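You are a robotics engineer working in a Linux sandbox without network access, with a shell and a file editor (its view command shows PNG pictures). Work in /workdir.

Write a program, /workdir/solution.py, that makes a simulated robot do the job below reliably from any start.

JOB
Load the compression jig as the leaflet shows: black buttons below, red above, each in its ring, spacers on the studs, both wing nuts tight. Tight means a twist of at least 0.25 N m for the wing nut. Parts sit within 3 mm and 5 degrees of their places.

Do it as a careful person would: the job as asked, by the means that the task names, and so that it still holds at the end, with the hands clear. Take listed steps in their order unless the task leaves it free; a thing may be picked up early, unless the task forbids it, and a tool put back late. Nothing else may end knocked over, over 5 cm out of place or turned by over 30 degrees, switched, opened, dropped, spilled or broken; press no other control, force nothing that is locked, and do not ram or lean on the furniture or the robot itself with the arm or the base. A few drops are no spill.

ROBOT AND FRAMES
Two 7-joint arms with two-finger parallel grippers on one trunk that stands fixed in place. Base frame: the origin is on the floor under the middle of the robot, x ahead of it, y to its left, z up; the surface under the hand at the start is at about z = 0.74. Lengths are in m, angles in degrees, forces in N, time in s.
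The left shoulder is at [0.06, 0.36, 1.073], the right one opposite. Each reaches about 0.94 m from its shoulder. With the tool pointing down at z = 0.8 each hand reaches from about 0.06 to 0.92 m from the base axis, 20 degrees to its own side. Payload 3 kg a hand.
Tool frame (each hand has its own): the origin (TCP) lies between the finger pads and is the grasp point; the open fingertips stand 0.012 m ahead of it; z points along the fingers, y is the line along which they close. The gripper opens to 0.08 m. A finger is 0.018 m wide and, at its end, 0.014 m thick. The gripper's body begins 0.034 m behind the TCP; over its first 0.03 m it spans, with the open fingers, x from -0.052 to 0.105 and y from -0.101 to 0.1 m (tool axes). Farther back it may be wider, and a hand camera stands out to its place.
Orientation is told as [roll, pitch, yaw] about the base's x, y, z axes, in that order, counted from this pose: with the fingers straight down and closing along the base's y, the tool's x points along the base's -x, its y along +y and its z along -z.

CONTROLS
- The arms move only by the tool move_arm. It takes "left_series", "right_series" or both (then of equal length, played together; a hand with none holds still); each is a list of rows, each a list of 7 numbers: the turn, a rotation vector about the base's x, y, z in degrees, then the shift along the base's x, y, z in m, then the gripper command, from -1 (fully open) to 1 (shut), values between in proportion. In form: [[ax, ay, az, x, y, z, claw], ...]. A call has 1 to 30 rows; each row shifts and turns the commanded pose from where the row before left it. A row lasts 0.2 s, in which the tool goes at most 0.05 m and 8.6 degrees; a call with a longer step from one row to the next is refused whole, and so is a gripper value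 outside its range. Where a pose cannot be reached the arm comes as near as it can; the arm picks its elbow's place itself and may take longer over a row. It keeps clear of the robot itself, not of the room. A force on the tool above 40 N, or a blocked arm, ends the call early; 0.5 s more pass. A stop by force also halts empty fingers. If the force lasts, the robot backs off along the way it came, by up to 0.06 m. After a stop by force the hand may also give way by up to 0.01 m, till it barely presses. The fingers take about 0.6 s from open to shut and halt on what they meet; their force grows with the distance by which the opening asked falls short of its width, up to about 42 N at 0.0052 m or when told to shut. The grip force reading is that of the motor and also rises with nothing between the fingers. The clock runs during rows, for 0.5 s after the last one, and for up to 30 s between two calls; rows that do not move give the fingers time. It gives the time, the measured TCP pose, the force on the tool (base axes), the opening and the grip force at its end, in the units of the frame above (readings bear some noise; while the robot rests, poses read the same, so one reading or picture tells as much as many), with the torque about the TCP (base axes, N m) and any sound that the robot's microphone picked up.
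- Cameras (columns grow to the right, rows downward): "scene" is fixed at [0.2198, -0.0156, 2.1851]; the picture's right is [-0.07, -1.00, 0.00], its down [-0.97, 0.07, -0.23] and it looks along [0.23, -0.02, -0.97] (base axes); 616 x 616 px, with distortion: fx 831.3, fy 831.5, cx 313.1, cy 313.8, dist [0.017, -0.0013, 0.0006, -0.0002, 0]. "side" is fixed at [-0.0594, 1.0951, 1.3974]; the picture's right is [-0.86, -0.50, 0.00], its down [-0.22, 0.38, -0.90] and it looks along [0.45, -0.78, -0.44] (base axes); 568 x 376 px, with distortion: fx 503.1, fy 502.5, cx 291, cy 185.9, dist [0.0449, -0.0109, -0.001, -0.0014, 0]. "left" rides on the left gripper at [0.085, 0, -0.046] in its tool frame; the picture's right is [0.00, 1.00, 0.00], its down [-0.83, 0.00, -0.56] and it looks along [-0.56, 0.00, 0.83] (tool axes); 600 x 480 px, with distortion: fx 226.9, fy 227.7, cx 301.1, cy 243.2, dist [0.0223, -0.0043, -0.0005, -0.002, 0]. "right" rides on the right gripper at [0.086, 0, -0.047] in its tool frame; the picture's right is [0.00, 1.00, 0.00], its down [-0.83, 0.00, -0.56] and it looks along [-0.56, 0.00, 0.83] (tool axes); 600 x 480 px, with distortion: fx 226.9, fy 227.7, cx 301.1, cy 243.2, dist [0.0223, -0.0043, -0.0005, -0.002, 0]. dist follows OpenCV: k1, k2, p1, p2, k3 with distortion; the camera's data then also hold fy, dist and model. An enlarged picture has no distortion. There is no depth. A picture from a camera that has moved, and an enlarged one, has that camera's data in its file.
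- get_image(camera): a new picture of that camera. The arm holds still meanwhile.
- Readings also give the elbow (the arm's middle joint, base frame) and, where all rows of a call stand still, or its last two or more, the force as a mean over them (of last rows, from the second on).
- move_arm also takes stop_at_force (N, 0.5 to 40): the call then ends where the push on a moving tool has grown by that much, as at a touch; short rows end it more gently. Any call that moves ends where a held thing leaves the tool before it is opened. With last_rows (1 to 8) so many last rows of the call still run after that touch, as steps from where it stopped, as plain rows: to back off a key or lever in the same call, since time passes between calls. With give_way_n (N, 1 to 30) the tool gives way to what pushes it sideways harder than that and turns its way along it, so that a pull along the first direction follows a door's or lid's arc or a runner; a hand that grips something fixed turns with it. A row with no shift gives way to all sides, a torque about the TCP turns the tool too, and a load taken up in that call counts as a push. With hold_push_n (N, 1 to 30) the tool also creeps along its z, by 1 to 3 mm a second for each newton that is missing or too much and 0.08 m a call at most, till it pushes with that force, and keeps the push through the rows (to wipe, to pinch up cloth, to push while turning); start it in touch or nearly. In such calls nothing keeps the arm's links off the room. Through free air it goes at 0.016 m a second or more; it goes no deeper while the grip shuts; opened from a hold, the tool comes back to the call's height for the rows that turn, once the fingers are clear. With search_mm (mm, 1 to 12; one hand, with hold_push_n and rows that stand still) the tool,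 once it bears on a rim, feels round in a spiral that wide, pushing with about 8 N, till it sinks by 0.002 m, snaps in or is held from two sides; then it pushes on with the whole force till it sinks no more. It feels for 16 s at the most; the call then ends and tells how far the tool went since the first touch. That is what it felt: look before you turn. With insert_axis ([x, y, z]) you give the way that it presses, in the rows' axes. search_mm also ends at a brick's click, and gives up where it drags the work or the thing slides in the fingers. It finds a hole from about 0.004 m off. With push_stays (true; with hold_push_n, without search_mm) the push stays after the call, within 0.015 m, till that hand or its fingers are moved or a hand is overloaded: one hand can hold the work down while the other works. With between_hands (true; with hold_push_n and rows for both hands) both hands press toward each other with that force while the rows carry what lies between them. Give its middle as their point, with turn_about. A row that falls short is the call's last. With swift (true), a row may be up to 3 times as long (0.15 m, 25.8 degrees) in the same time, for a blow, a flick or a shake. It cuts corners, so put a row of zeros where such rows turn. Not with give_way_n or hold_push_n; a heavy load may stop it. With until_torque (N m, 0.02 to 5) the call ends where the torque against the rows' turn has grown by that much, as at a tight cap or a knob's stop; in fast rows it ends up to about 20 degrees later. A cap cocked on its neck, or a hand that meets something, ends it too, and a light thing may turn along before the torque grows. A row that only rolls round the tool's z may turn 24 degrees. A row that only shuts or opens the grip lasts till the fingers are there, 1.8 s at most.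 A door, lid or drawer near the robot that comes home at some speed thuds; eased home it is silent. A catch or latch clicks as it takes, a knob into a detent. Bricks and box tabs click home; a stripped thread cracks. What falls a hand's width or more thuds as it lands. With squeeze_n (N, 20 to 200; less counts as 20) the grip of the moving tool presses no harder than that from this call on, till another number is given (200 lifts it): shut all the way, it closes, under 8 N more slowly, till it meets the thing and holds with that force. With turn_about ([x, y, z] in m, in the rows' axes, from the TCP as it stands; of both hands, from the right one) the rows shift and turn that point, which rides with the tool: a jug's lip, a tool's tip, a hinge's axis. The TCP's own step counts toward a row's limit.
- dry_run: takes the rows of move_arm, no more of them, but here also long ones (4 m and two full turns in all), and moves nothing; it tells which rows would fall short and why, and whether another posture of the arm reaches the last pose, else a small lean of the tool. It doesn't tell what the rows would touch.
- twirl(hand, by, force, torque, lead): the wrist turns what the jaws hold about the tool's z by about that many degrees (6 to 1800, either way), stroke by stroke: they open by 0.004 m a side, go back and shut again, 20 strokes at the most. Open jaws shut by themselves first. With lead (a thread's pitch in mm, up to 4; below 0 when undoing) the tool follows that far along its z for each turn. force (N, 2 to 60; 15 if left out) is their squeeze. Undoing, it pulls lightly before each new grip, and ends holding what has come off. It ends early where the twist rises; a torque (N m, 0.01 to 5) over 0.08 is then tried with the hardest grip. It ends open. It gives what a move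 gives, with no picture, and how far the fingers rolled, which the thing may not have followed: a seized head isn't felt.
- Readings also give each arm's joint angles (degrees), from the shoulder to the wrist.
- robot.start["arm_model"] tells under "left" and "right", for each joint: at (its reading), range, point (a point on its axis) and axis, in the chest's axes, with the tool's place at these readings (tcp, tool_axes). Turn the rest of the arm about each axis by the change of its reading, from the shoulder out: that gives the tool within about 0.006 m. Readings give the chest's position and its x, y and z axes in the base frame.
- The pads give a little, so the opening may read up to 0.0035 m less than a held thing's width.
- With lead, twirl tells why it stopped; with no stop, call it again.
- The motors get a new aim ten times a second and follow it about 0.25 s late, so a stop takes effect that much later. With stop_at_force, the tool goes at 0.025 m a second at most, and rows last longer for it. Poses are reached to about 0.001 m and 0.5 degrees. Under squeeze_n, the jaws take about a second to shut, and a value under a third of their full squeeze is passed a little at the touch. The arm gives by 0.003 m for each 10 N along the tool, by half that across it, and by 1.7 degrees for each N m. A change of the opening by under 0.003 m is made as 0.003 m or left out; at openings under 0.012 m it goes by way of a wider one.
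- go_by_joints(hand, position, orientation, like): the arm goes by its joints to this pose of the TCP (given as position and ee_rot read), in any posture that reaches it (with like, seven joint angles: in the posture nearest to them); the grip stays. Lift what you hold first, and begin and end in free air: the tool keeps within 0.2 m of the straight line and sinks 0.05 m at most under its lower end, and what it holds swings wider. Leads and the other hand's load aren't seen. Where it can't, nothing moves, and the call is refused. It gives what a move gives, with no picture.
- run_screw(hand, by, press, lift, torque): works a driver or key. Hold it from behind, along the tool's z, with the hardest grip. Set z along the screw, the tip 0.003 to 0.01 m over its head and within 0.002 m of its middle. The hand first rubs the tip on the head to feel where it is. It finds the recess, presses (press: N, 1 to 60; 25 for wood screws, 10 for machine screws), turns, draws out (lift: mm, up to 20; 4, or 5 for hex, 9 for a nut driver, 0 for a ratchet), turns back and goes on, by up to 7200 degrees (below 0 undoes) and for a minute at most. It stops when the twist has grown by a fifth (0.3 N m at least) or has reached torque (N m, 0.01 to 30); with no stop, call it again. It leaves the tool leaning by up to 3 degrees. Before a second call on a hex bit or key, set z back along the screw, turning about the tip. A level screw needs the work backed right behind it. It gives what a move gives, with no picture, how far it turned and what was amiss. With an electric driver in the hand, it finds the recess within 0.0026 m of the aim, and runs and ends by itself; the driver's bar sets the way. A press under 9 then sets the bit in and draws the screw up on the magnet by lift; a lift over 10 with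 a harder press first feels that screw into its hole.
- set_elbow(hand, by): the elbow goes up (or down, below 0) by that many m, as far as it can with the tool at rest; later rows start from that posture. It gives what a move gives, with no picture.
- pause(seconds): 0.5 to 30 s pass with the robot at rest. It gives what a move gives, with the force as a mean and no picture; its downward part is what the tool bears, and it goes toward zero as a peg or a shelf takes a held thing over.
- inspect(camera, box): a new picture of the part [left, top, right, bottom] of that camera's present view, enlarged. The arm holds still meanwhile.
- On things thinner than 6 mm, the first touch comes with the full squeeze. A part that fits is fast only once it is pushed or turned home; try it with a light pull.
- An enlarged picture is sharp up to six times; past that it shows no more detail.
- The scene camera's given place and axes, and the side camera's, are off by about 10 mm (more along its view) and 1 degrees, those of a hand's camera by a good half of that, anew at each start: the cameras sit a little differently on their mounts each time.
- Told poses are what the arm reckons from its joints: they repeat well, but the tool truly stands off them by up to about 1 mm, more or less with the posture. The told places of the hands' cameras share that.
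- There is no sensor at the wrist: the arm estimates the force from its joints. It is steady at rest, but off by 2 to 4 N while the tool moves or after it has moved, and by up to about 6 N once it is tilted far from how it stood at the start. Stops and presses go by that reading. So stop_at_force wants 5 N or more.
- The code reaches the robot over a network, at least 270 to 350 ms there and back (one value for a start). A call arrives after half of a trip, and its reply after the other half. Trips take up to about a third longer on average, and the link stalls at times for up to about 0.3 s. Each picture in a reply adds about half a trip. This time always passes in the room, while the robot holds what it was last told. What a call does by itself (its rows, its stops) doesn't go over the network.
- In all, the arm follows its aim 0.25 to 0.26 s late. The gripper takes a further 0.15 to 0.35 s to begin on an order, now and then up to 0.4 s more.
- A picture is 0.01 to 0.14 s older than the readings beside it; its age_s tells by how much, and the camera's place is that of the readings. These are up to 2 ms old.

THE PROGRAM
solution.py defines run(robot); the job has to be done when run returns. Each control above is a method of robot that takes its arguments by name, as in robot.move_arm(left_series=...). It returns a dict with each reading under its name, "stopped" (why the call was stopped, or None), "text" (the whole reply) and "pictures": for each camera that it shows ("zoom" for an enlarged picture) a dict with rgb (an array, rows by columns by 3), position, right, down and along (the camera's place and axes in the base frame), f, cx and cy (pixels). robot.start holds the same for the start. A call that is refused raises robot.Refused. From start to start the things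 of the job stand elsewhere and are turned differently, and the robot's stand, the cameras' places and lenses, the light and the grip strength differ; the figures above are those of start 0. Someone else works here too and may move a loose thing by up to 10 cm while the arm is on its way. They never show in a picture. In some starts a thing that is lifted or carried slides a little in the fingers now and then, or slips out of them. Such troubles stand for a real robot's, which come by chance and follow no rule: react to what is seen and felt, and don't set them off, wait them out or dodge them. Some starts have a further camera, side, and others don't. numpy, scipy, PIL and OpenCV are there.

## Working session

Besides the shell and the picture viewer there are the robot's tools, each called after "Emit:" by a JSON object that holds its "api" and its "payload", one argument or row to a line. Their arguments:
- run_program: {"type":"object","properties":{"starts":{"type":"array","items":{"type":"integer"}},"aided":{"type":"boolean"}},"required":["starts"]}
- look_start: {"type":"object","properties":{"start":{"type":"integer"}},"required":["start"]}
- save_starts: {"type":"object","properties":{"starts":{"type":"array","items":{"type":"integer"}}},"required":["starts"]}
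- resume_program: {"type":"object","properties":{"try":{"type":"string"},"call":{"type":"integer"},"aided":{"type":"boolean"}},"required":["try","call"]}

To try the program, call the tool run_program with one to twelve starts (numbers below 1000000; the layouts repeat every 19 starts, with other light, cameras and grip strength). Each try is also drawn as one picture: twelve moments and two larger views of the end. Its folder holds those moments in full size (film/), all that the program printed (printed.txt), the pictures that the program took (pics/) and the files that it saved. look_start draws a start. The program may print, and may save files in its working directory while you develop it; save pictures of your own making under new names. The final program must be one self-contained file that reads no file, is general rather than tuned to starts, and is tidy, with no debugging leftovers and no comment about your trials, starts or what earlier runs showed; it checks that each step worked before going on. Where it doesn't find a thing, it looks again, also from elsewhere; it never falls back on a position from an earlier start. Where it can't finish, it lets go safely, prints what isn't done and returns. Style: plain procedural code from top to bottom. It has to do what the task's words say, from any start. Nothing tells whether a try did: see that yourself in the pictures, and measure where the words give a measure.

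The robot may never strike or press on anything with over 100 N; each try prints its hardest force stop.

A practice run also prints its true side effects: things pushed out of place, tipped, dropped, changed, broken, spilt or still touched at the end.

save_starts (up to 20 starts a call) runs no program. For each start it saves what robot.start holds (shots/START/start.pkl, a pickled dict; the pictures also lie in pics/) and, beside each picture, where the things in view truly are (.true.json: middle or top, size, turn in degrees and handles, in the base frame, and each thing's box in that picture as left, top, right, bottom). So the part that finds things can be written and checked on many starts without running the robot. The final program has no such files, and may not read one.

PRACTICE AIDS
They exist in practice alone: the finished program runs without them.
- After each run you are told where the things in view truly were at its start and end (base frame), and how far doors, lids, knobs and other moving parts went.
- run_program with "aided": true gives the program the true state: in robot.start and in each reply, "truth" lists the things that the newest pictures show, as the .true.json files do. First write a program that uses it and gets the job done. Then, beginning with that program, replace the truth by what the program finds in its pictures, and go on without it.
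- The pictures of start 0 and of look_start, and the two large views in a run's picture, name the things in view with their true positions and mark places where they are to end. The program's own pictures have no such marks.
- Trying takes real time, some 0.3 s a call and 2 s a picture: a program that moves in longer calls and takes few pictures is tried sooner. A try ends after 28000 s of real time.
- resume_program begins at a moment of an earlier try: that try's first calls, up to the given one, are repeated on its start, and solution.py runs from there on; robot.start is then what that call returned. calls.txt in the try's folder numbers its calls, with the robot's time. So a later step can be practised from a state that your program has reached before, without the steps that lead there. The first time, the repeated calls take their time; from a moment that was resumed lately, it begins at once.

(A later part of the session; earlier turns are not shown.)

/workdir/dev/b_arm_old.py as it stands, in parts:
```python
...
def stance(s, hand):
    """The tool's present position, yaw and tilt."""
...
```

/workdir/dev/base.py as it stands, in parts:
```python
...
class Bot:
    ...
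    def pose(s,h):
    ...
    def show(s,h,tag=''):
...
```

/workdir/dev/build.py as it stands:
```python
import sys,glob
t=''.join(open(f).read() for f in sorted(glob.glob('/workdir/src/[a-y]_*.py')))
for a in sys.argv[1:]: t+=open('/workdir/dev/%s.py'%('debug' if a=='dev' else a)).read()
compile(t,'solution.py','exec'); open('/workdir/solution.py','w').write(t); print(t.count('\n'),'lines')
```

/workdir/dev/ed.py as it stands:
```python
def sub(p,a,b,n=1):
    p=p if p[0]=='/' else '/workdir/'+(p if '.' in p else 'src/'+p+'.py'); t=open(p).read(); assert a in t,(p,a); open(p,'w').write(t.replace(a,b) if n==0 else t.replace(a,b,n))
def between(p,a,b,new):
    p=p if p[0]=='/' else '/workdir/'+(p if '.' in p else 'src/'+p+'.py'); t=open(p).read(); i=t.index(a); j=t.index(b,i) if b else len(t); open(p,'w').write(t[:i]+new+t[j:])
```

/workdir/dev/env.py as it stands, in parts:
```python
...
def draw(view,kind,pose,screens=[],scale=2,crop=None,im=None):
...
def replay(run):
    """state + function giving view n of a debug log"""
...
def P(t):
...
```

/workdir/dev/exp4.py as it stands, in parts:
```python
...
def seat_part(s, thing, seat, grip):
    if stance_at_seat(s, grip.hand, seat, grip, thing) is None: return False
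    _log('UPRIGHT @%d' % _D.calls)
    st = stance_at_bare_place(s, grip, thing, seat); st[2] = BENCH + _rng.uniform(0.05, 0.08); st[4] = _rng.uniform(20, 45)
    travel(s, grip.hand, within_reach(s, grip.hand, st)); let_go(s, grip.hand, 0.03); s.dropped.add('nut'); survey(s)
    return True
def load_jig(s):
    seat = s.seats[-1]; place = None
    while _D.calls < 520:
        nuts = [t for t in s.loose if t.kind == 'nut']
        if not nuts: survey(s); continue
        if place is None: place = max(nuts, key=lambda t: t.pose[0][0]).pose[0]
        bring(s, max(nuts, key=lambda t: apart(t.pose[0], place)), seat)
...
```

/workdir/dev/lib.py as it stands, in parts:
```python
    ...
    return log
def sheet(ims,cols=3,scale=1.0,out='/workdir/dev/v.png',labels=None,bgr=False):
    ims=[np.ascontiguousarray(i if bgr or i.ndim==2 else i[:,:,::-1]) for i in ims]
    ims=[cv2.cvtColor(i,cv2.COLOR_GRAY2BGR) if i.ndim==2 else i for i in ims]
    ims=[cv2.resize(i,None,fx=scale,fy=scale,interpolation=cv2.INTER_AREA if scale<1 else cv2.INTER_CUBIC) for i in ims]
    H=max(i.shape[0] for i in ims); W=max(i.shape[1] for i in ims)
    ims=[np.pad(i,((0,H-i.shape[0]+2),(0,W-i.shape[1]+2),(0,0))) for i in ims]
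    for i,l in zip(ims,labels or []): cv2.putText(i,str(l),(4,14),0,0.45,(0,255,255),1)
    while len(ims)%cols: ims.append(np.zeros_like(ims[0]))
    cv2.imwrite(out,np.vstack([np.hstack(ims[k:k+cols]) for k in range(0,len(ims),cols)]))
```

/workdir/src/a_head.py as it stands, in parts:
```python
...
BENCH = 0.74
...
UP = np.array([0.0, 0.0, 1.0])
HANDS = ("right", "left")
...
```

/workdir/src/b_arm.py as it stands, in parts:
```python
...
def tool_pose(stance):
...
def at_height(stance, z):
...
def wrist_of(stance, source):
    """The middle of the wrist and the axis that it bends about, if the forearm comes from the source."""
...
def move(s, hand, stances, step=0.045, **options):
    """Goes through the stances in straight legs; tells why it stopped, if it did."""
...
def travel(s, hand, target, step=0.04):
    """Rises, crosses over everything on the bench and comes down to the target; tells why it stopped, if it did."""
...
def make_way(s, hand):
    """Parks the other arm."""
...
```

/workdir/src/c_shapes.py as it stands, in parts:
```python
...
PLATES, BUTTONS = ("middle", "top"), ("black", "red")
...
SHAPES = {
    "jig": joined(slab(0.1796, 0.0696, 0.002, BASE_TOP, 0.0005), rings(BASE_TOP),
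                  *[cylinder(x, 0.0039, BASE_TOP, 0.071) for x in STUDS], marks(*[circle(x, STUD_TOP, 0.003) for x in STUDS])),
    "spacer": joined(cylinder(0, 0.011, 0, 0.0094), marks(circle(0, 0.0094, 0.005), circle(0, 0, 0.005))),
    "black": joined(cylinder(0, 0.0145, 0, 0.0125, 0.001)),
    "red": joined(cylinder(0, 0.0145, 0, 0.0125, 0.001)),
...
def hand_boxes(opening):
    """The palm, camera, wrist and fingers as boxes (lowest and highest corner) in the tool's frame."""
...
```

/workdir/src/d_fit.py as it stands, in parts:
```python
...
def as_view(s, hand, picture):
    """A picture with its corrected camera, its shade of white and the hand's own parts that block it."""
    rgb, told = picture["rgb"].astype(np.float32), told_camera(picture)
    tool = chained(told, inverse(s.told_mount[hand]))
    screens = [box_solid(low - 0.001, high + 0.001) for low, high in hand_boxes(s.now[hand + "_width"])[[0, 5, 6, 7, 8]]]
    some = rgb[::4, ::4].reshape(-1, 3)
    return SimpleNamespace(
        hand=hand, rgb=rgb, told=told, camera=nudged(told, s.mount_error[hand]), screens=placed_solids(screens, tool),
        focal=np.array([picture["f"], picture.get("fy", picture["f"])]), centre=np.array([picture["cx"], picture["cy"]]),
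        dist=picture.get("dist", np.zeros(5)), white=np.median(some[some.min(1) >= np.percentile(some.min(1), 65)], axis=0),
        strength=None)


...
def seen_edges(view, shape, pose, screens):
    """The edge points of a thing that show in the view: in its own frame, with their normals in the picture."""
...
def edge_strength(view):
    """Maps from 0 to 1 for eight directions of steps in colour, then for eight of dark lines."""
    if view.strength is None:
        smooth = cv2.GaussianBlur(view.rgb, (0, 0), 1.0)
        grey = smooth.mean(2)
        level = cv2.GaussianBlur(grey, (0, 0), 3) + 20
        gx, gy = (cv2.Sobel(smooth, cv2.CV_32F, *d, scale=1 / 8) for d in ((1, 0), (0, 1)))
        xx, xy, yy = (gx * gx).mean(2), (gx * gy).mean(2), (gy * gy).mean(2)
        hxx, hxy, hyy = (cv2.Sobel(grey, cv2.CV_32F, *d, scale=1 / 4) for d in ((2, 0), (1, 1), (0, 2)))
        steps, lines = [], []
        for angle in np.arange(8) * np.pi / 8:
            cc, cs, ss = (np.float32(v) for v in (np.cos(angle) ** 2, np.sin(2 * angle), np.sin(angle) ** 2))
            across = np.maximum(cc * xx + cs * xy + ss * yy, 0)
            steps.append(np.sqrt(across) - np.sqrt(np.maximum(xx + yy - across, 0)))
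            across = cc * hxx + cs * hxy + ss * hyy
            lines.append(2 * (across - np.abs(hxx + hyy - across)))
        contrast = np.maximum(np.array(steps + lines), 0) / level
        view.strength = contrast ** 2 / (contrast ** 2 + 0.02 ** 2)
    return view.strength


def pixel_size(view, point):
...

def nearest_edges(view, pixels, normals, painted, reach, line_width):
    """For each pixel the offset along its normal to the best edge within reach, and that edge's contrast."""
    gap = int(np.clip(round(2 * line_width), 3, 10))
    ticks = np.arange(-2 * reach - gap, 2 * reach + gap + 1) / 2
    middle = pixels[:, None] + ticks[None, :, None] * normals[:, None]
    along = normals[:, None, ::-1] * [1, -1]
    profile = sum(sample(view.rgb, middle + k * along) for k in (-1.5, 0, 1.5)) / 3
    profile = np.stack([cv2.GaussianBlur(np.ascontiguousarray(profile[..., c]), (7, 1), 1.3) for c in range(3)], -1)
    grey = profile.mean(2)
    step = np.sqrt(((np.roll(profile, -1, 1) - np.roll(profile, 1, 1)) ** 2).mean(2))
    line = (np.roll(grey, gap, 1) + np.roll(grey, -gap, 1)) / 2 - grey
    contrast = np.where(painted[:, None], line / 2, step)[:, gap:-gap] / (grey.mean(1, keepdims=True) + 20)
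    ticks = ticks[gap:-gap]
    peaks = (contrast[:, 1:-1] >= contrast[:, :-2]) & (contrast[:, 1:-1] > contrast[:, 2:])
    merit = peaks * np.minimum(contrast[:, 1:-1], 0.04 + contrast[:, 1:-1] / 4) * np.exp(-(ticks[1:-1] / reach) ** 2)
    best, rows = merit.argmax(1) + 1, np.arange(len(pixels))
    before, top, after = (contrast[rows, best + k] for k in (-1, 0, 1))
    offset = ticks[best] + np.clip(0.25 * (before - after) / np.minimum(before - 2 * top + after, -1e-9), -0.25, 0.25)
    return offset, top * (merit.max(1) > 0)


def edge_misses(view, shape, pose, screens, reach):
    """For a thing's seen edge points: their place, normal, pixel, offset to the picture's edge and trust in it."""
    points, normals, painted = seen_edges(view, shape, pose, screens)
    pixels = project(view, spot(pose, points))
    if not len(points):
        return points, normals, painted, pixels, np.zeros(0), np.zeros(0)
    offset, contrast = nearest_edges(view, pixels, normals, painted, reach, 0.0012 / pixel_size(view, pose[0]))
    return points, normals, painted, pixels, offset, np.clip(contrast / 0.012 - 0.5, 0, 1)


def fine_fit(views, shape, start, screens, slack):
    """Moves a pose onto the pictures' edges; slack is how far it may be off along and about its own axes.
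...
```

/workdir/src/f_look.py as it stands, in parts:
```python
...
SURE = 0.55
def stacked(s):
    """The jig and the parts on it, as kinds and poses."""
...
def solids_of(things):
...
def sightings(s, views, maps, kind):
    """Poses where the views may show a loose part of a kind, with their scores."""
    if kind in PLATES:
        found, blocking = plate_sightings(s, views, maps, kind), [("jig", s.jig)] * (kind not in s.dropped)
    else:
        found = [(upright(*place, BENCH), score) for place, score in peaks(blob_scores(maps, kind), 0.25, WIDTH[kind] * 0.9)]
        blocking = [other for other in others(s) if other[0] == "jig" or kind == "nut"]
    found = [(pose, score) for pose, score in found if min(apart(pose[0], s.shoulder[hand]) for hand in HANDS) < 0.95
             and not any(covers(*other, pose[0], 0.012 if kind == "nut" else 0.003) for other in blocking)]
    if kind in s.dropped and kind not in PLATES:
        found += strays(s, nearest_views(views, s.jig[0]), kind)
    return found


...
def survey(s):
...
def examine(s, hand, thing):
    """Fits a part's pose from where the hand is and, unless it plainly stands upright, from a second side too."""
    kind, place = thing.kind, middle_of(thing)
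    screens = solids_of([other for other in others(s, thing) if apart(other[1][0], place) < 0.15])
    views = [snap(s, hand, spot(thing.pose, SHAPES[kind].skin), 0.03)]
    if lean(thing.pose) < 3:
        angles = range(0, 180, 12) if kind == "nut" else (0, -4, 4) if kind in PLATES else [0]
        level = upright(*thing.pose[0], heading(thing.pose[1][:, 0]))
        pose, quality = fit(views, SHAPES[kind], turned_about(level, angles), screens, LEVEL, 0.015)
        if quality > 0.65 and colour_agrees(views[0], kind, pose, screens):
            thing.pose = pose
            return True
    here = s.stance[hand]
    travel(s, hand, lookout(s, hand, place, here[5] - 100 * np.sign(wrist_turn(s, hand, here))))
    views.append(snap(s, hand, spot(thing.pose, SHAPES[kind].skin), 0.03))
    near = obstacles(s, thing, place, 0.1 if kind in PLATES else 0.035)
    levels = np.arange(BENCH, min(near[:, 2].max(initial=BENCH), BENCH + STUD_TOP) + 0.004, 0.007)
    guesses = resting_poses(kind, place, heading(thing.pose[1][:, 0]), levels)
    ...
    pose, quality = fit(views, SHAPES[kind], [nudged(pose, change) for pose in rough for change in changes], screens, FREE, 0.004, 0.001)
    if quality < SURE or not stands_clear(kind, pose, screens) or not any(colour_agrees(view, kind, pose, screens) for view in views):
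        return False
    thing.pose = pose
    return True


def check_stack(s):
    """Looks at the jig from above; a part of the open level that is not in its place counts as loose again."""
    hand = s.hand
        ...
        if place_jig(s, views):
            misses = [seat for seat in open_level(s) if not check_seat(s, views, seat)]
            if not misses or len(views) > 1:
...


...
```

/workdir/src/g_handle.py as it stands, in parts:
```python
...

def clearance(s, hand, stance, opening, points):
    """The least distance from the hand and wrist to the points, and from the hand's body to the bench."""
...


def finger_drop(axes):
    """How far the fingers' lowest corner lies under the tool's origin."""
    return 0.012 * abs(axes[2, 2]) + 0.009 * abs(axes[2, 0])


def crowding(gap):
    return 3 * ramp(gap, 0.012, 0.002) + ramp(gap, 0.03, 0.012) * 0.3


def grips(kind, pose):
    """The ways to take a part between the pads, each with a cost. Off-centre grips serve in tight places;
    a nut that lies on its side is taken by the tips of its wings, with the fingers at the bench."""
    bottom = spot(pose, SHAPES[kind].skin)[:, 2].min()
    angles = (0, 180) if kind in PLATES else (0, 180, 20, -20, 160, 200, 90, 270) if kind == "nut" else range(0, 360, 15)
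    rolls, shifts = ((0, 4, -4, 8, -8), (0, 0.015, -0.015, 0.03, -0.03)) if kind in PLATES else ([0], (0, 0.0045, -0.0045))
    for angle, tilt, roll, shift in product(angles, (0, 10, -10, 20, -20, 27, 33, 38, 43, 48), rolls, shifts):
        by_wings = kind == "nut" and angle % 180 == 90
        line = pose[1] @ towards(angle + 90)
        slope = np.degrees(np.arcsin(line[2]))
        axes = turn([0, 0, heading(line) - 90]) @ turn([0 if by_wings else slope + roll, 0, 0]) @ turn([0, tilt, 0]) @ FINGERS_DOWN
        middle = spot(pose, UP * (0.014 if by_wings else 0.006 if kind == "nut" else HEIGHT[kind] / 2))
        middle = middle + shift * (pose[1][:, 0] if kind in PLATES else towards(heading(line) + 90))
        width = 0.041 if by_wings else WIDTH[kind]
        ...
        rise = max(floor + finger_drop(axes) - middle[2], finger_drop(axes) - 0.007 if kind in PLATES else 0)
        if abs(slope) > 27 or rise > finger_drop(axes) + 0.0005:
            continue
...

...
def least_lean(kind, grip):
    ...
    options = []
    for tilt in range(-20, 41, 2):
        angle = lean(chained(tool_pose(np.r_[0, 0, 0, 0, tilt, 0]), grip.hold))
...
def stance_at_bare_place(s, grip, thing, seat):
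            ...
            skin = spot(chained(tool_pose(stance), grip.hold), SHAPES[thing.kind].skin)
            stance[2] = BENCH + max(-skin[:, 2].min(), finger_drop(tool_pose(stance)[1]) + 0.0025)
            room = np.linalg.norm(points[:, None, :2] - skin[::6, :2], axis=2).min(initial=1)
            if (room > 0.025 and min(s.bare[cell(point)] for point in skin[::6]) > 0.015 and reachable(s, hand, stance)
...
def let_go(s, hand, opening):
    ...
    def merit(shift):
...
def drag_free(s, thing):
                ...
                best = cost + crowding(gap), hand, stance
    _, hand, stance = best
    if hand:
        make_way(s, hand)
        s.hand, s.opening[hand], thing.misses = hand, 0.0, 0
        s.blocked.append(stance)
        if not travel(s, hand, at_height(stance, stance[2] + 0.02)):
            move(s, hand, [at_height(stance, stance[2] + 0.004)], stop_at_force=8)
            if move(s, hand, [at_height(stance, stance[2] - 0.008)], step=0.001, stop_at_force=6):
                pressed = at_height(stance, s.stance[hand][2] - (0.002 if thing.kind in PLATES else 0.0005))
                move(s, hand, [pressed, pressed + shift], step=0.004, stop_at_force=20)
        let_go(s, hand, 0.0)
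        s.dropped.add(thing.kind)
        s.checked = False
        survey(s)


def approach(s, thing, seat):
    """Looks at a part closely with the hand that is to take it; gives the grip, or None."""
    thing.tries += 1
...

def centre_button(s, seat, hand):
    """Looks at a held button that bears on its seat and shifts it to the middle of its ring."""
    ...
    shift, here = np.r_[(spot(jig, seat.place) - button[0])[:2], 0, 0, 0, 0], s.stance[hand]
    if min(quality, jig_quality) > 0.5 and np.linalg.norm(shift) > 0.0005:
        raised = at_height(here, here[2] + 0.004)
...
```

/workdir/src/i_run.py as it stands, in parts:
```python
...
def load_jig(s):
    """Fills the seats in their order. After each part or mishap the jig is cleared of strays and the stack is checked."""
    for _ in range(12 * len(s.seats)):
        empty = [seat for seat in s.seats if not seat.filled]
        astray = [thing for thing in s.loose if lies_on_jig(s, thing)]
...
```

```bash
cd /workdir; cat dev/show.sh; dev/show.sh 033_start4 136 147 200 | grep -v "middle ->\|top ->" | cut -c1-250 | tail -22;  dev/show.sh 033_start11 398 403 200 | head -12; dev/show.sh 033_start10 463 466 200 | head -9
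```

```text
#!/bin/bash
# show.sh RUN FROM TO : compact log excerpt
sed -n "$2,$3p" /workdir/runs/$1/log.txt | grep -vE "colour_ag|best_grip|-> (examine|follow|pick_up)" | sed -E 's/ ((top|middle|spacer|black|red|nut)<[^>]*>|seat\([^)]*\))//g; s/STOP([0-9]+) the force on the tool changed by as much as w/STOP/; s/grip\((l|r)[a-z]* \[[^]]*\]/grip(\1/; s/-0\.0/0/g; s/ 0\.0/ 0/g; s/\|0\.0/|0/g; s/-> None off.*\|0\.[0-4]$//; s/^ +//' | cut -c1-${4:-150}
-> put_down False
set_jaws  right 027 -> 027 at [331.6 -68.5 855.1|0.2 -16.6 103.6] w27.0 F[-1.7, 0.1, 0.7] M0.13
move r [331.6 -68.4 895.1|0.1 -16.4 103.6] step=0.03-> None off -0.4 0.7 0.3|0.2 DRIFT 36 [38.6, -7.0, 8.6, 159.2, 40.0, 23.5, -92.7]
survey   @63
move r [467.7 -264.3 1080.0|0 14.0 0] 
move r [677.7 -344.3 1080.0|0 14.0 0] 
move r [657.7 -64.3 1080.0|0 14.0 0] 
move r [450.0 -600.0 1050.0|0 0 13.4] 
move l [467.7 264.3 1080.0|0 14.0 0] 
move l [677.7 344.3 1080.0|0 14.0 0] 
move l [657.7 64.3 1080.0|0 14.0 0] 
fit (v27 v30) jig -> (<517.8 -1.0 740.1|0 0 90.0> 0.817) vs truth [-0.2 -1.   0.6] tilt 0 yaw -90.0
stance_at_bare_place  grip(r hold <-0.1 0 14.2|180.0 -0.8 0>) -> [660.0 -180.0 754.5|0 0 181.7]
move r [660.0 -180.0 814.2|0 33.9 181.7] -> None off 0.1 1.0 0.7|0.3 DRIFT -98 [10.2, 35.0, 0.3, 112.6, -106.1, 5.0, -66.7]
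set_jaws  right 03 -> 0302 at [660.1 -181.0 813.5|-0.3 34.0 -178.4] w30.2 F[-1.5, 0.5, -0.5] M06
move r [660.0 -180.4 853.9|-0.1 33.9 -178.3] step=0.03-> None off 0.1 0.3 0.1|0.2 DRIFT -85 [11.1, 29.3, -1.1, 117.1, -92.8, 4.1, -79.8]
survey   @189
move r [478.3 -223.9 1080.0|0 14.0 -360.0] 
fit (v71 v72) nut -> (<529.8 -114.1 747.7|82.8 -24.9 41.7> 0.862) vs truth [-0.7 -0.2 -1.1] tilt 80 yaw -139.0
```

```bash
cd /workdir; cat > dev/at.sh <<'E'
#!/bin/bash
# at.sh RUN CALL NLINES [width]: log from the first line that mentions the call
n=$(grep -n "@$2\$\|@$2 " /workdir/runs/$1/log.txt | head -1 | cut -d: -f1); /workdir/dev/show.sh $1 $n $((n+$3)) 400 | grep -vE "^fit \(v[0-9]+ v[0-9]+\) (middle|top)" | sed -E 's/ DRIFT.*//' | cut -c1-${4:-150}
E
chmod +x dev/at.sh; dev/at.sh 033_start4 145 10; echo; dev/at.sh 033_start11 398 12; echo; dev/at.sh 033_start10 463 8; echo;  dev/at.sh 033_start3 317 10
```

```text
bring   @145
approach   @145
move l [858.1 390.9 855.0|0 0 -12.8] 
examine  left  @146
fit (v54) nut -> (<1004.9 406.9 740.0|0 0 95.0> 0.712) vs truth [3.769e+02 6.779e+02 5.000e-01] tilt 0 yaw -62.0
drag_free   @147
way_out  -> [0346, 02, 0]

bring   @398
approach   @398
move l [450.0 600.0 1050.0|0 0 -13.4] 
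move r [843.0 -520.3 855.0|0 0 3.4] 
examine  right  @400
fit (v123) nut -> (<979.1 -538.0 740.0|0 0 36.0> 0.296) vs truth [ 321.1 -216.     0.5] tilt 0 yaw 0
move r [843.0 -520.3 855.0|0 0 26.7] 
fit (v123 v124) nut -> (<986.1 -528.9 792.3|92.2 16.9 2.0> 0.745) vs truth [ 328.3 -217.4   42. ] tilt 0 yaw 0
drag_free   @403

bring   @463
approach   @463
move l [450.0 600.0 1050.0|0 0 -13.4] 
move r [835.1 -559.1 855.0|0 0 0.6] 
examine  right  @465
fit (v150) nut -> (<946.6 -568.4 740.0|0 0 120.1> 0.723) vs truth [ 343.6 -487.4    0.5] tilt 0 yaw -68.0

bring   @317
approach   @317
move l [450.0 600.0 1050.0|0 0 -13.4] 
move r [845.1 -522.1 855.0|0 0 3.3] 
examine  right  @319
fit (v118) nut -> (<981.5 -539.5 740.0|0 0 22.6> 0.223) vs truth [ 310.5 -363.5    0.5] tilt 0 yaw 0
move r [845.1 -522.1 855.0|0 0 26.7] 
fit (v118 v119) nut -> (<987.6 -530.0 791.3|91.6 16.6 3.2> 0.561) vs truth [ 317.  -364.5   41. ] tilt 0 yaw 0
```

```bash
cd /workdir; cat > dev/t9.py <<'E'
from env import *
ims=[]
for run,n,p in (('033_start4',54,'<1004.9 406.9 740.0|0 0 95.0>'),('033_start11',124,'<986.1 -528.9 792.3|92.2 16.9 2.0>'),('033_start10',150,'<946.6 -568.4 740.0|0 0 120.1>')):
    s,L,view=replay(run); v=view(n); im=draw(v,'nut',P(p),scale=1); ims.append(cv2.resize(im,(500,400)))
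    print(len(seen_edges(v,SHAPES['nut'],P(p),[])[0]), pixel_size(v,P(p)[0]))
cv2.imwrite('/workdir/dev/v.png',np.hstack(ims)[...,::-1])
E
cd dev; python3 t9.py
```

```text
125 0.0002749721773108593
105 0.00021766329522933481
124 0.00028767720227575004
```

View /workdir/dev/v.png

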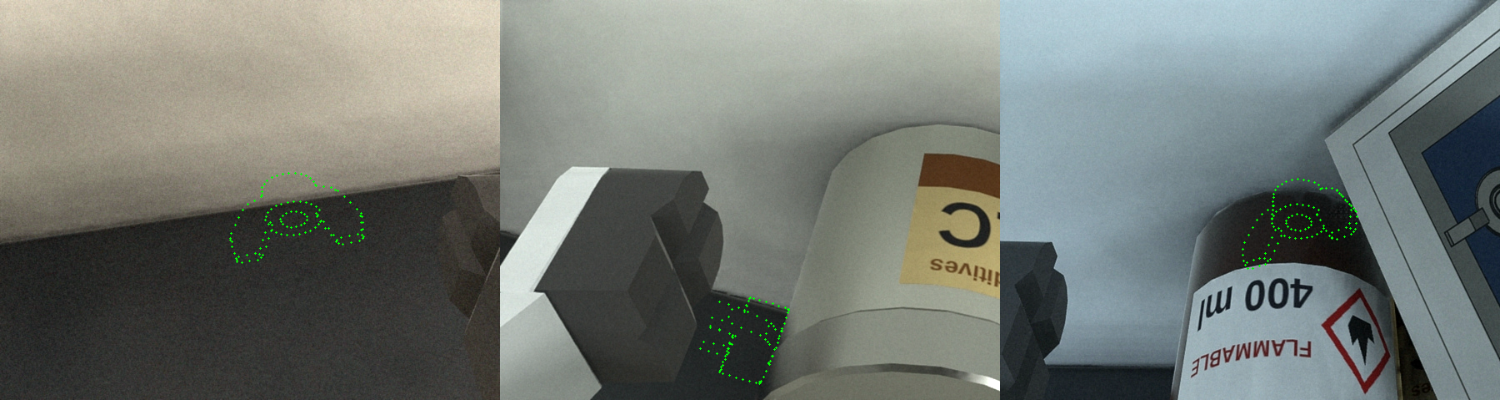

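```bash
cd /workdir/dev; cat > t9.py <<'E'
from env import *
import re,collections
src=open('/workdir/src/d_fit.py').read()
def variant(k):
    t=src[src.index('def nearest_edges'):src.index('def edge_misses')]
    if k: t=t.replace("return offset, top * (merit.max(1) > 0)","level = grey.mean(1) + 20\n    return offset, top * (merit.max(1) > 0) * level / np.maximum(level, %g * view.grain)"%k)
    g=dict(globals()); exec(t,g); return g['nearest_edges']
V={k:variant(k) for k in (0,100,150,200)}
def grain(v):
    sm=cv2.GaussianBlur(v.rgb,(0,0),1.0); return np.median(np.sqrt((cv2.Sobel(sm,cv2.CV_32F,1,0,scale=1/8)**2).mean(2)))
def q(vs,kind,pose,scr):
    out=[]
    for v in vs: v.grain=grain(v)
    for k,f in V.items():
        globals()['nearest_edges']=f; out.append(fine_fit(vs,SHAPES[kind],pose,scr,[1e-4]*3+[0.1]*3)[1])
    return out
for run,n,p in (('033_start4',54,'<1004.9 406.9 740.0|0 0 95.0>'),('033_start11',124,'<986.1 -528.9 792.3|92.2 16.9 2.0>'),('033_start10',150,'<946.6 -568.4 740.0|0 0 120.1>')):
    s,L,view=replay(run); v=view(n); print(np.round(q([v],'nut',P(p),[]),2),v.grain,v.white)
R=collections.defaultdict(list); G=[]
for run in ('030_start1','030_start10','030_start16','030_start18','030_start7','030_start9'):
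    s,L,view=replay(run); ctx=''
    for line in open('/workdir/runs/%s/log.txt'%run):
        m=re.match(r' *(examine|check_seat|follow_slide|see_nut|centre_button|gauge_nuts|calibrate|survey|carry_to_seat|check_stack) ',line)
        if m: ctx=m[1]
        m=re.search(r'fit \(v(\d+)\) (\w+) -> \((<[^>]*>) ([\d.]+)\)',line)
        if m and float(m[4])>0.5 and ctx in('examine','check_seat','see_nut','centre_button','check_stack') and m[2]!='jig':
            v=view(int(m[1]),False); pose=P(m[3])
            scr=solids_of([o for o in stacked(s) if not(o[0]==m[2] and np.linalg.norm(o[1][0]-pose[0])<0.012)])
            if len(R[ctx,m[2]])<40: R[ctx,m[2]].append(q([v],m[2],pose,scr)); G.append(v.grain/v.white.mean())
for k,a in sorted(R.items()): print(k,len(a),'min',np.min(a,0).round(2),'med',np.median(a,0).round(2))
print(np.percentile(G,[0,50,100]))
E
python3 t9.py
```

```text
[0.74 0.74 0.74 0.74] 0.43286836 [103.  98.  88.]
[0.72 0.72 0.72 0.72] 0.39872688 [137. 142. 134.]
[0.72 0.72 0.72 0.72] 0.39429575 [100. 114. 119.]
('centre_button', 'black') 17 min [0.55 0.55 0.55 0.55] med [0.73 0.73 0.73 0.73]
('centre_button', 'red') 18 min [0.6 0.6 0.6 0.6] med [0.79 0.79 0.79 0.79]
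('check_seat', 'black') 37 min [0.81 0.81 0.81 0.81] med [0.89 0.89 0.89 0.89]
('check_seat', 'middle') 36 min [0.94 0.94 0.94 0.94] med [0.97 0.97 0.97 0.97]
('check_seat', 'red') 36 min [0.8 0.8 0.8 0.8] med [0.9 0.9 0.9 0.9]
('check_seat', 'spacer') 40 min [0.61 0.61 0.61 0.61] med [0.78 0.78 0.78 0.78]
('check_seat', 'top') 6 min [0.9 0.9 0.9 0.9] med [0.93 0.93 0.93 0.93]
('examine', 'black') 20 min [0.89 0.89 0.89 0.89] med [0.9 0.9 0.9 0.9]
('examine', 'middle') 6 min [0.88 0.88 0.88 0.88] med [0.91 0.91 0.91 0.91]
('examine', 'nut') 14 min [0.79 0.79 0.79 0.79] med [0.86 0.86 0.86 0.86]
('examine', 'red') 19 min [0.9 0.9 0.9 0.9] med [0.91 0.91 0.91 0.91]
('examine', 'spacer') 28 min [0.7 0.7 0.7 0.7] med [0.8 0.8 0.8 0.8]
('examine', 'top') 6 min [0.76 0.76 0.76 0.76] med [0.87 0.87 0.87 0.87]
('see_nut', 'nut') 40 min [0.55 0.55 0.55 0.55] med [0.83 0.83 0.83 0.83]
[0.001  0.0023 0.004 ]
```

```bash
cd /workdir/dev; sed -i "s/globals()\['nearest_edges'\]=f/sys.modules['env'].nearest_edges=f/; s/for k in (0,100,150,200)/for k in (0,200,300,400)/" t9.py; python3 t9.py
```

```text
[0.74 0.51 0.28 0.16] 0.43286836 [103.  98.  88.]
[0.72 0.53 0.38 0.29] 0.39872688 [137. 142. 134.]
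[0.72 0.43 0.25 0.17] 0.39429575 [100. 114. 119.]
('centre_button', 'black') 17 min [0.55 0.52 0.46 0.4 ] med [0.73 0.64 0.56 0.5 ]
('centre_button', 'red') 18 min [0.6  0.59 0.58 0.49] med [0.79 0.78 0.74 0.71]
('check_seat', 'black') 37 min [0.81 0.8  0.79 0.78] med [0.89 0.89 0.88 0.87]
('check_seat', 'middle') 36 min [0.94 0.94 0.93 0.93] med [0.97 0.97 0.97 0.97]
('check_seat', 'red') 36 min [0.8 0.8 0.8 0.8] med [0.9 0.9 0.9 0.9]
('check_seat', 'spacer') 40 min [0.61 0.61 0.61 0.61] med [0.78 0.78 0.78 0.76]
('check_seat', 'top') 6 min [0.9  0.9  0.9  0.89] med [0.93 0.93 0.93 0.92]
('examine', 'black') 20 min [0.89 0.89 0.87 0.85] med [0.9  0.9  0.89 0.88]
('examine', 'middle') 6 min [0.88 0.88 0.88 0.87] med [0.91 0.91 0.91 0.91]
('examine', 'nut') 14 min [0.79 0.79 0.78 0.77] med [0.86 0.86 0.86 0.86]
('examine', 'red') 19 min [0.9 0.9 0.9 0.9] med [0.91 0.91 0.91 0.91]
('examine', 'spacer') 28 min [0.7 0.7 0.7 0.7] med [0.8  0.8  0.79 0.78]
('examine', 'top') 6 min [0.76 0.76 0.76 0.76] med [0.87 0.87 0.87 0.86]
('see_nut', 'nut') 40 min [0.55 0.48 0.43 0.37] med [0.83 0.83 0.82 0.82]
[0.001  0.0023 0.004 ]
```

```bash
cd /workdir; for r in runs/033_*; do grep -A3 -h "ODDSTOP.*left the tool" $r/log.txt | grep -E "^ *move" | grep "STOP" | sed -E 's/.*move (.) \[([^]]*)\].*STOP([0-9]+).* at \[([^]]*)\].*/\1 to \2 row \3 at \4/'; done; dev/at.sh 033_start3 133 26 170 | tail -14
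```

```text
r to 520.0 -300.0 772.3|0.0 40.0 -67.6 row 12 at 523.9 -313.2 856.1|0.0 30.8 -69.2
l to 580.0 -60.0 776.0|0.0 40.0 -103.9 row 2 at 550.7 -93.2 808.3|0.0 -10.0 -135.5
l to 700.0 20.0 767.9|0.0 -10.0 -113.0 row 6 at 716.5 -1.4 855.4|0.4 -10.0 -106.8
r to 620.0 -240.0 772.3|0.0 40.0 17.1 row 2 at 615.9 -243.2 805.3|0.0 -19.9 17.2
r to 660.0 -200.0 769.5|0.0 40.0 39.9 row 2 at 594.2 -224.7 805.3|-0.1 -10.1 -26.3
r to 500.0 -200.0 772.1|0.0 40.0 105.0 row 3 at 533.0 -289.1 820.3|0.2 -19.8 99.2
r to 500.0 -200.0 772.1|0.0 40.0 105.0 row 2 at 530.0 -290.4 813.8|-0.1 -19.7 94.0
r to 500.0 -180.0 772.3|0.0 40.0 147.3 row 2 at 582.8 -228.0 812.5|0.3 -19.8 144.2
r to 500.0 -200.0 772.1|0.0 40.0 145.0 row 2 at 510.8 -211.6 807.3|-0.3 -19.8 149.7
r to 460.0 -140.0 772.3|0.0 40.0 133.8 row 2 at 510.0 -217.1 806.0|0.2 -19.8 140.2
r to 320.0 20.0 777.3|0.0 40.0 120.6 row 4 at 331.6 -68.4 855.1|0.3 -16.4 103.6
pick_up  grip(r hold <-10.6 0.1 11.8|-111.8 -18.7 -82.9>)  @137
move r [522.9 -215.3 780.4|0 -20.0 82.4] 
move r [522.9 -215.3 755.4|0 -20.0 82.4] stop_at_force=10-> None off -0.2 0.2 0.1|0.1 at [523.1 -215.5 755.3|0.1 -20.0 82.5] w52.6 F[0.4, 0.7, 0.2] M0.36
move r [522.9 -215.3 750.4|0 -20.0 82.4] step=0.0006 stop_at_force=7-> STOP off -0.3 0.5 -4.2|0.4 at [523.2 -215.8 754.6|0 -19.9 82.0] w52.6 F[0.4, 0.5, -0.2] M0.39
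move r [522.9 -215.4 755.2|0 -20.0 82.3] 
set_jaws  right 0 -> 0393 at [522.7 -214.8 755.5|0 -19.9 82.0] w39.3 F[0.5, 0.4, -0.5] M0.35
put_down  grip(r hold <-10.6 0.1 11.8|-111.8 -18.7 -82.9>)  @142
stance_at_bare_place  grip(r hold <-10.6 0.1 11.8|-111.8 -18.7 -82.9>) -> [520.0 -200.0 760.2|0 40.0 84.2]
move r [520.0 -200.0 772.2|0 40.0 84.2] -> None off -0.2 0.1 0|0.1
move r [520.0 -200.0 760.2|0 40.0 84.2] stop_at_force=8-> None off -0.1 -0.1 0.1|0.2 at [520.1 -199.9 760.1|0 40.0 84.4] w39.3 F[0.3, -0.6, 0.9] M0.22
set_jaws  right 061 -> 0613 at [520.1 -199.9 760.2|0 40.0 84.4] w61.3 F[0.2, -0.8, 0.8] M0.22
move r [520.0 -200.0 800.2|0 40.0 84.2] step=0.03-> None off 0.1 0.5 0|0.2
-> put_down True
-> bring None
```

```bash
cd /workdir; dev/at.sh 033_start3 381 9 200; dev/at.sh 033_start3 407 4 200; cat > dev/p1.py <<'E'
import sys; sys.path.insert(0,'/workdir/dev')
from ed import *
sub('d_fit','''    """A picture with its corrected camera, its shade of white and the hand's own parts that block it."""''',
'''    """A picture with its corrected camera, its shade of white and the hand's own parts that block it.
    Contrast is reckoned against no less than its dimmest level, so that the grain in dark places makes no edges."""''')
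sub('d_fit','''    some = rgb[::4, ::4].reshape(-1, 3)
''','''    some = rgb[::4, ::4].reshape(-1, 3)
    grain = np.median(np.sqrt((cv2.Sobel(cv2.GaussianBlur(rgb, (0, 0), 1.0), cv2.CV_32F, 1, 0, scale=1 / 8) ** 2).mean(2)))
''')
sub('d_fit','''        strength=None)''','''        dimmest=float(300 * grain), strength=None)''')
sub('d_fit','level = cv2.GaussianBlur(grey, (0, 0), 3) + 20','level = np.maximum(cv2.GaussianBlur(grey, (0, 0), 3) + 20, view.dimmest)')
sub('d_fit','[:, gap:-gap] / (grey.mean(1, keepdims=True) + 20)','[:, gap:-gap] / np.maximum(grey.mean(1, keepdims=True) + 20, view.dimmest)')
sub('f_look','for hand in HANDS) < 0.95','for hand in HANDS) < 0.9')
sub('f_look','if quality < SURE or not stands_clear','if quality < 0.6 or not stands_clear')
sub('g_handle','if min(quality, jig_quality) > 0.5 and','if quality > 0.42 and jig_quality > 0.5 and')
between('g_handle','def clearance(','def crowding','''def finger_drop(axes):
    """How far the fingers' lowest corner lies under the tool's origin."""
    return 0.012 * abs(axes[2, 2]) + 0.009 * abs(axes[2, 0])


def body_drop(axes):
    """The same for the hand's body."""
    return -(hand_boxes(0.0)[:5] * axes[2]).min(1).sum(1).min()


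def clearance(s, hand, stance, opening, points):
    """The least distance from the hand and wrist to the points, and from all but the fingers to the bench."""
    position, axes = tool_pose(stance)
    boxes, local = hand_boxes(opening), ((points - position) @ axes)[:, None]
    gaps = np.maximum(np.maximum(boxes[:, 0] - local, local - boxes[:, 1]), 0)
    wrist, axis = wrist_of(stance, s.shoulder[hand] + 0.25 * UP)
    balls = wrist + np.vstack([np.outer([-0.08, -0.04, 0, 0.04, 0.08], axis), 0.1 * (s.shoulder[hand] - wrist)])
    past_wrist = np.linalg.norm(points[:, None] - balls, axis=2).min(initial=balls[:, 2].min() - BENCH) - 0.064
    return min(np.sqrt((gaps ** 2).sum(2).min(initial=1)), position[2] - body_drop(axes) - BENCH, past_wrist)


''')
sub('g_handle','''    a nut that lies on its side is taken by the tips of its wings, with the fingers at the bench."""''',
'''    a nut that lies on its side is taken by the tips of its wings, with the fingers square if one tip is at the bench."""''')
sub('g_handle','(0, 10, -10, 20, -20, 27, 33, 38, 43, 48)','(0, 10, -10, 20, -20, 27, -27, 33, 38, 43, 48)')
sub('g_handle','if abs(slope) > 27 or rise > finger_drop(axes) + 0.0005:','if abs(slope) > 27 or rise > finger_drop(axes) + 0.0005 or (by_wings and abs(slope) > 10 and tilt):')
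sub('g_handle','for tilt in range(-20, 41, 2):','for tilt in range(-20, 53 if kind == "nut" else 41, 2):')
sub('g_handle','''            stance[2] = BENCH + max(-skin[:, 2].min(), finger_drop(tool_pose(stance)[1]) + 0.0025)
''','''            axes = tool_pose(stance)[1]
            stance[2] = BENCH + max(-skin[:, 2].min(), finger_drop(axes) + 0.0025, body_drop(axes) + 0.007)
''')
between('g_handle','''    _, hand, stance = best
''','def approach','''    _, hand, stance = best
    if hand is None:
        s.blanks.append((thing.kind, thing.pose[0]))
    else:
        make_way(s, hand)
        s.hand, s.opening[hand] = hand, 0.0
        s.blocked.append(stance)
        if not travel(s, hand, at_height(stance, stance[2] + 0.03)) and not move(s, hand, [at_height(stance, stance[2] + 0.004)], stop_at_force=8):
            if move(s, hand, [at_height(stance, stance[2] - 0.008)], step=0.001, stop_at_force=6):
                pressed = at_height(stance, s.stance[hand][2] - (0.002 if thing.kind in PLATES else 0.0005))
                move(s, hand, [pressed, pressed + shift], step=0.004, stop_at_force=20)
        let_go(s, hand, 0.0)
        s.dropped.add(thing.kind)
        s.checked = False
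    survey(s)


''')
sub('i_run','''    for _ in range(12 * len(s.seats)):
''','''    searches = 0
    for _ in range(8 * len(s.seats)):
''')
sub('i_run','''        else:
            survey(s)
''','''        elif searches < 6:
            searches += 1
            survey(s)
        else:
            raise RuntimeError(f"a part ({empty[0].kind}) is not found within reach")
''')
E
python3 dev/p1.py; python3 dev/build.py dev exp4; sed -i 's/if not nuts: survey(s); continue/if len(nuts) < 2:\n            survey(s); _D.fails = getattr(_D, "fails", 0) + 1\n            if _D.fails > 3: return\n            continue/' dev/exp4.py; python3 dev/build.py dev exp4
```

```text
bring   @381
approach   @381
move r [450.0 -600.0 1050.0|0 0 13.4] 
move l [583.0 -189.1 855.0|0 0 -59.5] 
examine  left  @383
move l [577.8 -180.4 855.0|0 0 -159.5] 
fit (v144 v145) nut -> (<581.5 -189.7 747.7|88.8 -20.3 -148.8> 0.915) vs truth [-0.9 -0.7 -1.1] tilt 90 yaw -149.0
bring   @407
approach   @407
move l [450.0 600.0 1050.0|0 0 -13.4] 
move r [552.0 -186.0 855.0|0 0 0] 
1668 lines
1671 lines
```

Emit:
{"api": "run_program", "payload": {
  "starts": [0,5,8,13],
  "aided": true
}}

```text
start 0: the program ran to its end; ended at 1317 s after 521 calls; force stops 0; side effects: cs nut0 on the floor; picture: runs/034_start0/film.png
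truly, at the start (base frame, m): compression jig middle [0.568, 0.0, 0.776], turned -90.0 degrees; spacer ring middle [0.652, 0.491, 0.745], turned -90.0 degrees; spacer ring middle [0.471, 0.454, 0.745], turned 112.0 degrees; rubber button middle [0.476, -0.139, 0.746], turned 69.0 degrees; rubber button middle [0.443, 0.035, 0.746], turned 162.0 degrees; rubber button middle [0.564, -0.408, 0.746], turned -111.0 degrees; middle plate middle [0.554, 0.252, 0.758], turned -108.0 degrees; spacer ring middle [0.436, 0.317, 0.745], turned -177.0 degrees; spacer ring middle [0.698, 0.102, 0.745], turned -150.0 degrees; rubber button middle [0.705, 0.053, 0.746], turned 174.0 degrees; rubber button middle [0.624, -0.404, 0.746], turned 157.0 degrees; rubber button middle [0.653, -0.019, 0.746], turned 79.0 degrees; top plate middle [0.63, 0.228, 0.758], turned -108.0 degrees; wing nut middle [0.481, -0.205, 0.75], turned -50.0 degrees; wing nut middle [0.655, -0.102, 0.75], turned 50.0 degrees; plate rest middle [0.592, 0.24, 0.747], turned -108.0 degrees
truly, at the end (base frame, m): compression jig middle [0.568, 0.0, 0.776], turned -90.0 degrees; spacer ring middle [0.652, 0.491, 0.745], turned -90.0 degrees; spacer ring middle [0.471, 0.454, 0.745], turned 112.0 degrees; rubber button middle [0.476, -0.139, 0.746], turned 69.0 degrees; rubber button middle [0.443, 0.035, 0.746], turned 162.0 degrees; rubber button middle [0.564, -0.408, 0.746], turned -111.0 degrees; middle plate middle [0.554, 0.252, 0.758], turned -108.0 degrees; spacer ring middle [0.436, 0.317, 0.745], turned -177.0 degrees; spacer ring middle [0.698, 0.102, 0.745], turned -150.0 degrees; rubber button middle [0.705, 0.053, 0.746], turned 174.0 degrees; rubber button middle [0.624, -0.404, 0.746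], turned 157.0 degrees; rubber button middle [0.653, -0.019, 0.746], turned 79.0 degrees; top plate middle [0.63, 0.228, 0.758], turned -108.0 degrees; wing nut middle [0.205, 0.225, 0.008], turned -38.0 degrees; wing nut middle [0.655, -0.102, 0.75], turned 50.0 degrees
The jig is loaded and both wing nuts are tight.

start 5: the program ran to its end; ended at 1194 s after 522 calls; force stops 0; side effects: none; picture: runs/034_start5/film.png
truly, at the start (base frame, m): compression jig middle [0.567, 0.012, 0.776], turned -85.0 degrees; spacer ring middle [0.573, 0.381, 0.745], turned 123.0 degrees; spacer ring middle [0.658, 0.051, 0.745], turned 43.0 degrees; rubber button middle [0.675, -0.017, 0.746], turned 15.0 degrees; rubber button middle [0.72, -0.267, 0.746], turned -166.0 degrees; rubber button middle [0.681, -0.143, 0.746], turned -29.0 degrees; middle plate middle [0.708, 0.232, 0.758], turned -105.0 degrees; spacer ring middle [0.787, 0.346, 0.745], turned -51.0 degrees; spacer ring middle [0.579, 0.331, 0.745], turned -43.0 degrees; rubber button middle [0.731, 0.014, 0.746], turned -114.0 degrees; rubber button middle [0.739, -0.199, 0.746], turned -104.0 degrees; rubber button middle [0.659, -0.228, 0.746], turned -133.0 degrees; top plate middle [0.786, 0.211, 0.758], turned -105.0 degrees; wing nut middle [0.848, -0.131, 0.75], turned -153.0 degrees; wing nut middle [0.477, -0.161, 0.75], turned 51.0 degrees; plate rest middle [0.747, 0.221, 0.747], turned -105.0 degrees
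truly, at the end (base frame, m): compression jig middle [0.567, 0.012, 0.776], turned -85.0 degrees; spacer ring middle [0.573, 0.381, 0.745], turned 123.0 degrees; spacer ring middle [0.658, 0.051, 0.745], turned 43.0 degrees; rubber button middle [0.675, -0.017, 0.746], turned 15.0 degrees; rubber button middle [0.72, -0.267, 0.746], turned -166.0 degrees; rubber button middle [0.681, -0.143, 0.746], turned -29.0 degrees; middle plate middle [0.708, 0.232, 0.758], turned -105.0 degrees; spacer ring middle [0.787, 0.346, 0.745], turned -51.0 degrees; spacer ring middle [0.579, 0.331, 0.745], turned -43.0 degrees; rubber button middle [0.731, 0.014, 0.746], turned -114.0 degrees; rubber button middle [0.739, -0.199, 0.746], turned -104.0 degrees; rubber button middle [0.659, -0.228, 0.746], turned -133.0 degrees; top plate middle [0.786, 0.211, 0.758], turned -105.0 degrees; wing nut middle [0.848, -0.131, 0.75], turned -153.0 degrees; wing nut middle [0.422, 0.111, 0.75], turned -41.0 degrees
The jig is loaded and both wing nuts are tight.

start 8: the program ran to its end; ended at 1234 s after 523 calls; force stops 0; side effects: none; picture: runs/034_start8/film.png
truly, at the start (base frame, m): compression jig middle [0.686, 0.068, 0.776], turned -61.0 degrees; spacer ring middle [0.519, 0.259, 0.745], turned 41.0 degrees; spacer ring middle [0.775, 0.274, 0.745], turned -72.0 degrees; rubber button middle [0.792, -0.095, 0.746], turned 78.0 degrees; rubber button middle [0.53, -0.025, 0.746], turned 35.0 degrees; rubber button middle [0.584, -0.067, 0.746], turned 94.0 degrees; middle plate middle [0.613, 0.265, 0.758], turned -90.0 degrees; spacer ring middle [0.652, 0.399, 0.745], turned -126.0 degrees; spacer ring middle [0.763, 0.354, 0.745], turned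 77.0 degrees; rubber button middle [0.761, -0.199, 0.746], turned -144.0 degrees; rubber button middle [0.747, -0.323, 0.746], turned -114.0 degrees; rubber button middle [0.476, -0.163, 0.746], turned -83.0 degrees; top plate middle [0.693, 0.265, 0.758], turned -90.0 degrees; wing nut middle [0.528, -0.101, 0.75], turned -38.0 degrees; wing nut middle [0.676, -0.278, 0.75], turned 104.0 degrees; plate rest middle [0.653, 0.265, 0.747], turned -90.0 degrees
truly, at the end (base frame, m): compression jig middle [0.686, 0.068, 0.776], turned -61.0 degrees; spacer ring middle [0.519, 0.259, 0.745], turned 41.0 degrees; spacer ring middle [0.775, 0.274, 0.745], turned -72.0 degrees; rubber button middle [0.792, -0.095, 0.746], turned 78.0 degrees; rubber button middle [0.53, -0.025, 0.746], turned 35.0 degrees; rubber button middle [0.584, -0.067, 0.746], turned 94.0 degrees; middle plate middle [0.613, 0.265, 0.758], turned -90.0 degrees; spacer ring middle [0.652, 0.399, 0.745], turned -126.0 degrees; spacer ring middle [0.763, 0.354, 0.745], turned 77.0 degrees; rubber button middle [0.761, -0.199, 0.746], turned -144.0 degrees; rubber button middle [0.747, -0.323, 0.746], turned -114.0 degrees; rubber button middle [0.476, -0.163, 0.746], turned -83.0 degrees; top plate middle [0.693, 0.265, 0.758], turned -90.0 degrees; wing nut middle [0.518, 0.051, 0.748], turned 159.0 degrees; wing nut middle [0.676, -0.278, 0.75], turned 104.0 degrees
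The jig is loaded and both wing nuts are tight.

start 13: the program ran to its end; ended at 1263 s after 524 calls; force stops 0; side effects: none; picture: runs/034_start13/film.png
truly, at the start (base frame, m): compression jig middle [0.4, 0.094, 0.776], turned 165.0 degrees; spacer ring middle [0.656, 0.436, 0.745], turned 42.0 degrees; spacer ring middle [0.44, 0.182, 0.745], turned -19.0 degrees; rubber button middle [0.302, -0.221, 0.746], turned -36.0 degrees; rubber button middle [0.588, 0.112, 0.746], turned 150.0 degrees; rubber button middle [0.559, -0.02, 0.746], turned 119.0 degrees; middle plate middle [0.565, 0.242, 0.758], turned -71.0 degrees; spacer ring middle [0.413, 0.284, 0.745], turned 49.0 degrees; spacer ring middle [0.483, 0.475, 0.745], turned -142.0 degrees; rubber button middle [0.542, 0.046, 0.746], turned -26.0 degrees; rubber button middle [0.479, -0.078, 0.746], turned 54.0 degrees; rubber button middle [0.526, -0.165, 0.746], turned -171.0 degrees; top plate middle [0.64, 0.267, 0.758], turned -71.0 degrees; wing nut middle [0.534, -0.253, 0.75], turned 175.0 degrees; wing nut middle [0.656, 0.036, 0.75], turned 157.0 degrees; plate rest middle [0.603, 0.255, 0.747], turned -71.0 degrees
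truly, at the end (base frame, m): compression jig middle [0.4, 0.094, 0.776], turned 165.0 degrees; spacer ring middle [0.656, 0.436, 0.745], turned 42.0 degrees; spacer ring middle [0.44, 0.182, 0.745], turned -19.0 degrees; rubber button middle [0.302, -0.221, 0.746], turned -36.0 degrees; rubber button middle [0.588, 0.112, 0.746], turned 150.0 degrees; rubber button middle [0.559, -0.02, 0.746], turned 119.0 degrees; middle plate middle [0.565, 0.242, 0.758], turned -71.0 degrees; spacer ring middle [0.413, 0.284, 0.745], turned 49.0 degrees; spacer ring middle [0.483, 0.475, 0.745], turned -142.0 degrees; rubber button middle [0.542, 0.046, 0.746], turned -26.0 degrees; rubber button middle [0.479, -0.078, 0.746], turned 54.0 degrees; rubber button middle [0.526, -0.165, 0.746], turned -171.0 degrees; top plate middle [0.64, 0.267, 0.758], turned -71.0 degrees; wing nut middle [0.266, -0.107, 0.75], turned -96.0 degrees; wing nut middle [0.656, 0.036, 0.75], turned 157.0 degrees
The jig is loaded and both wing nuts are tight.
```

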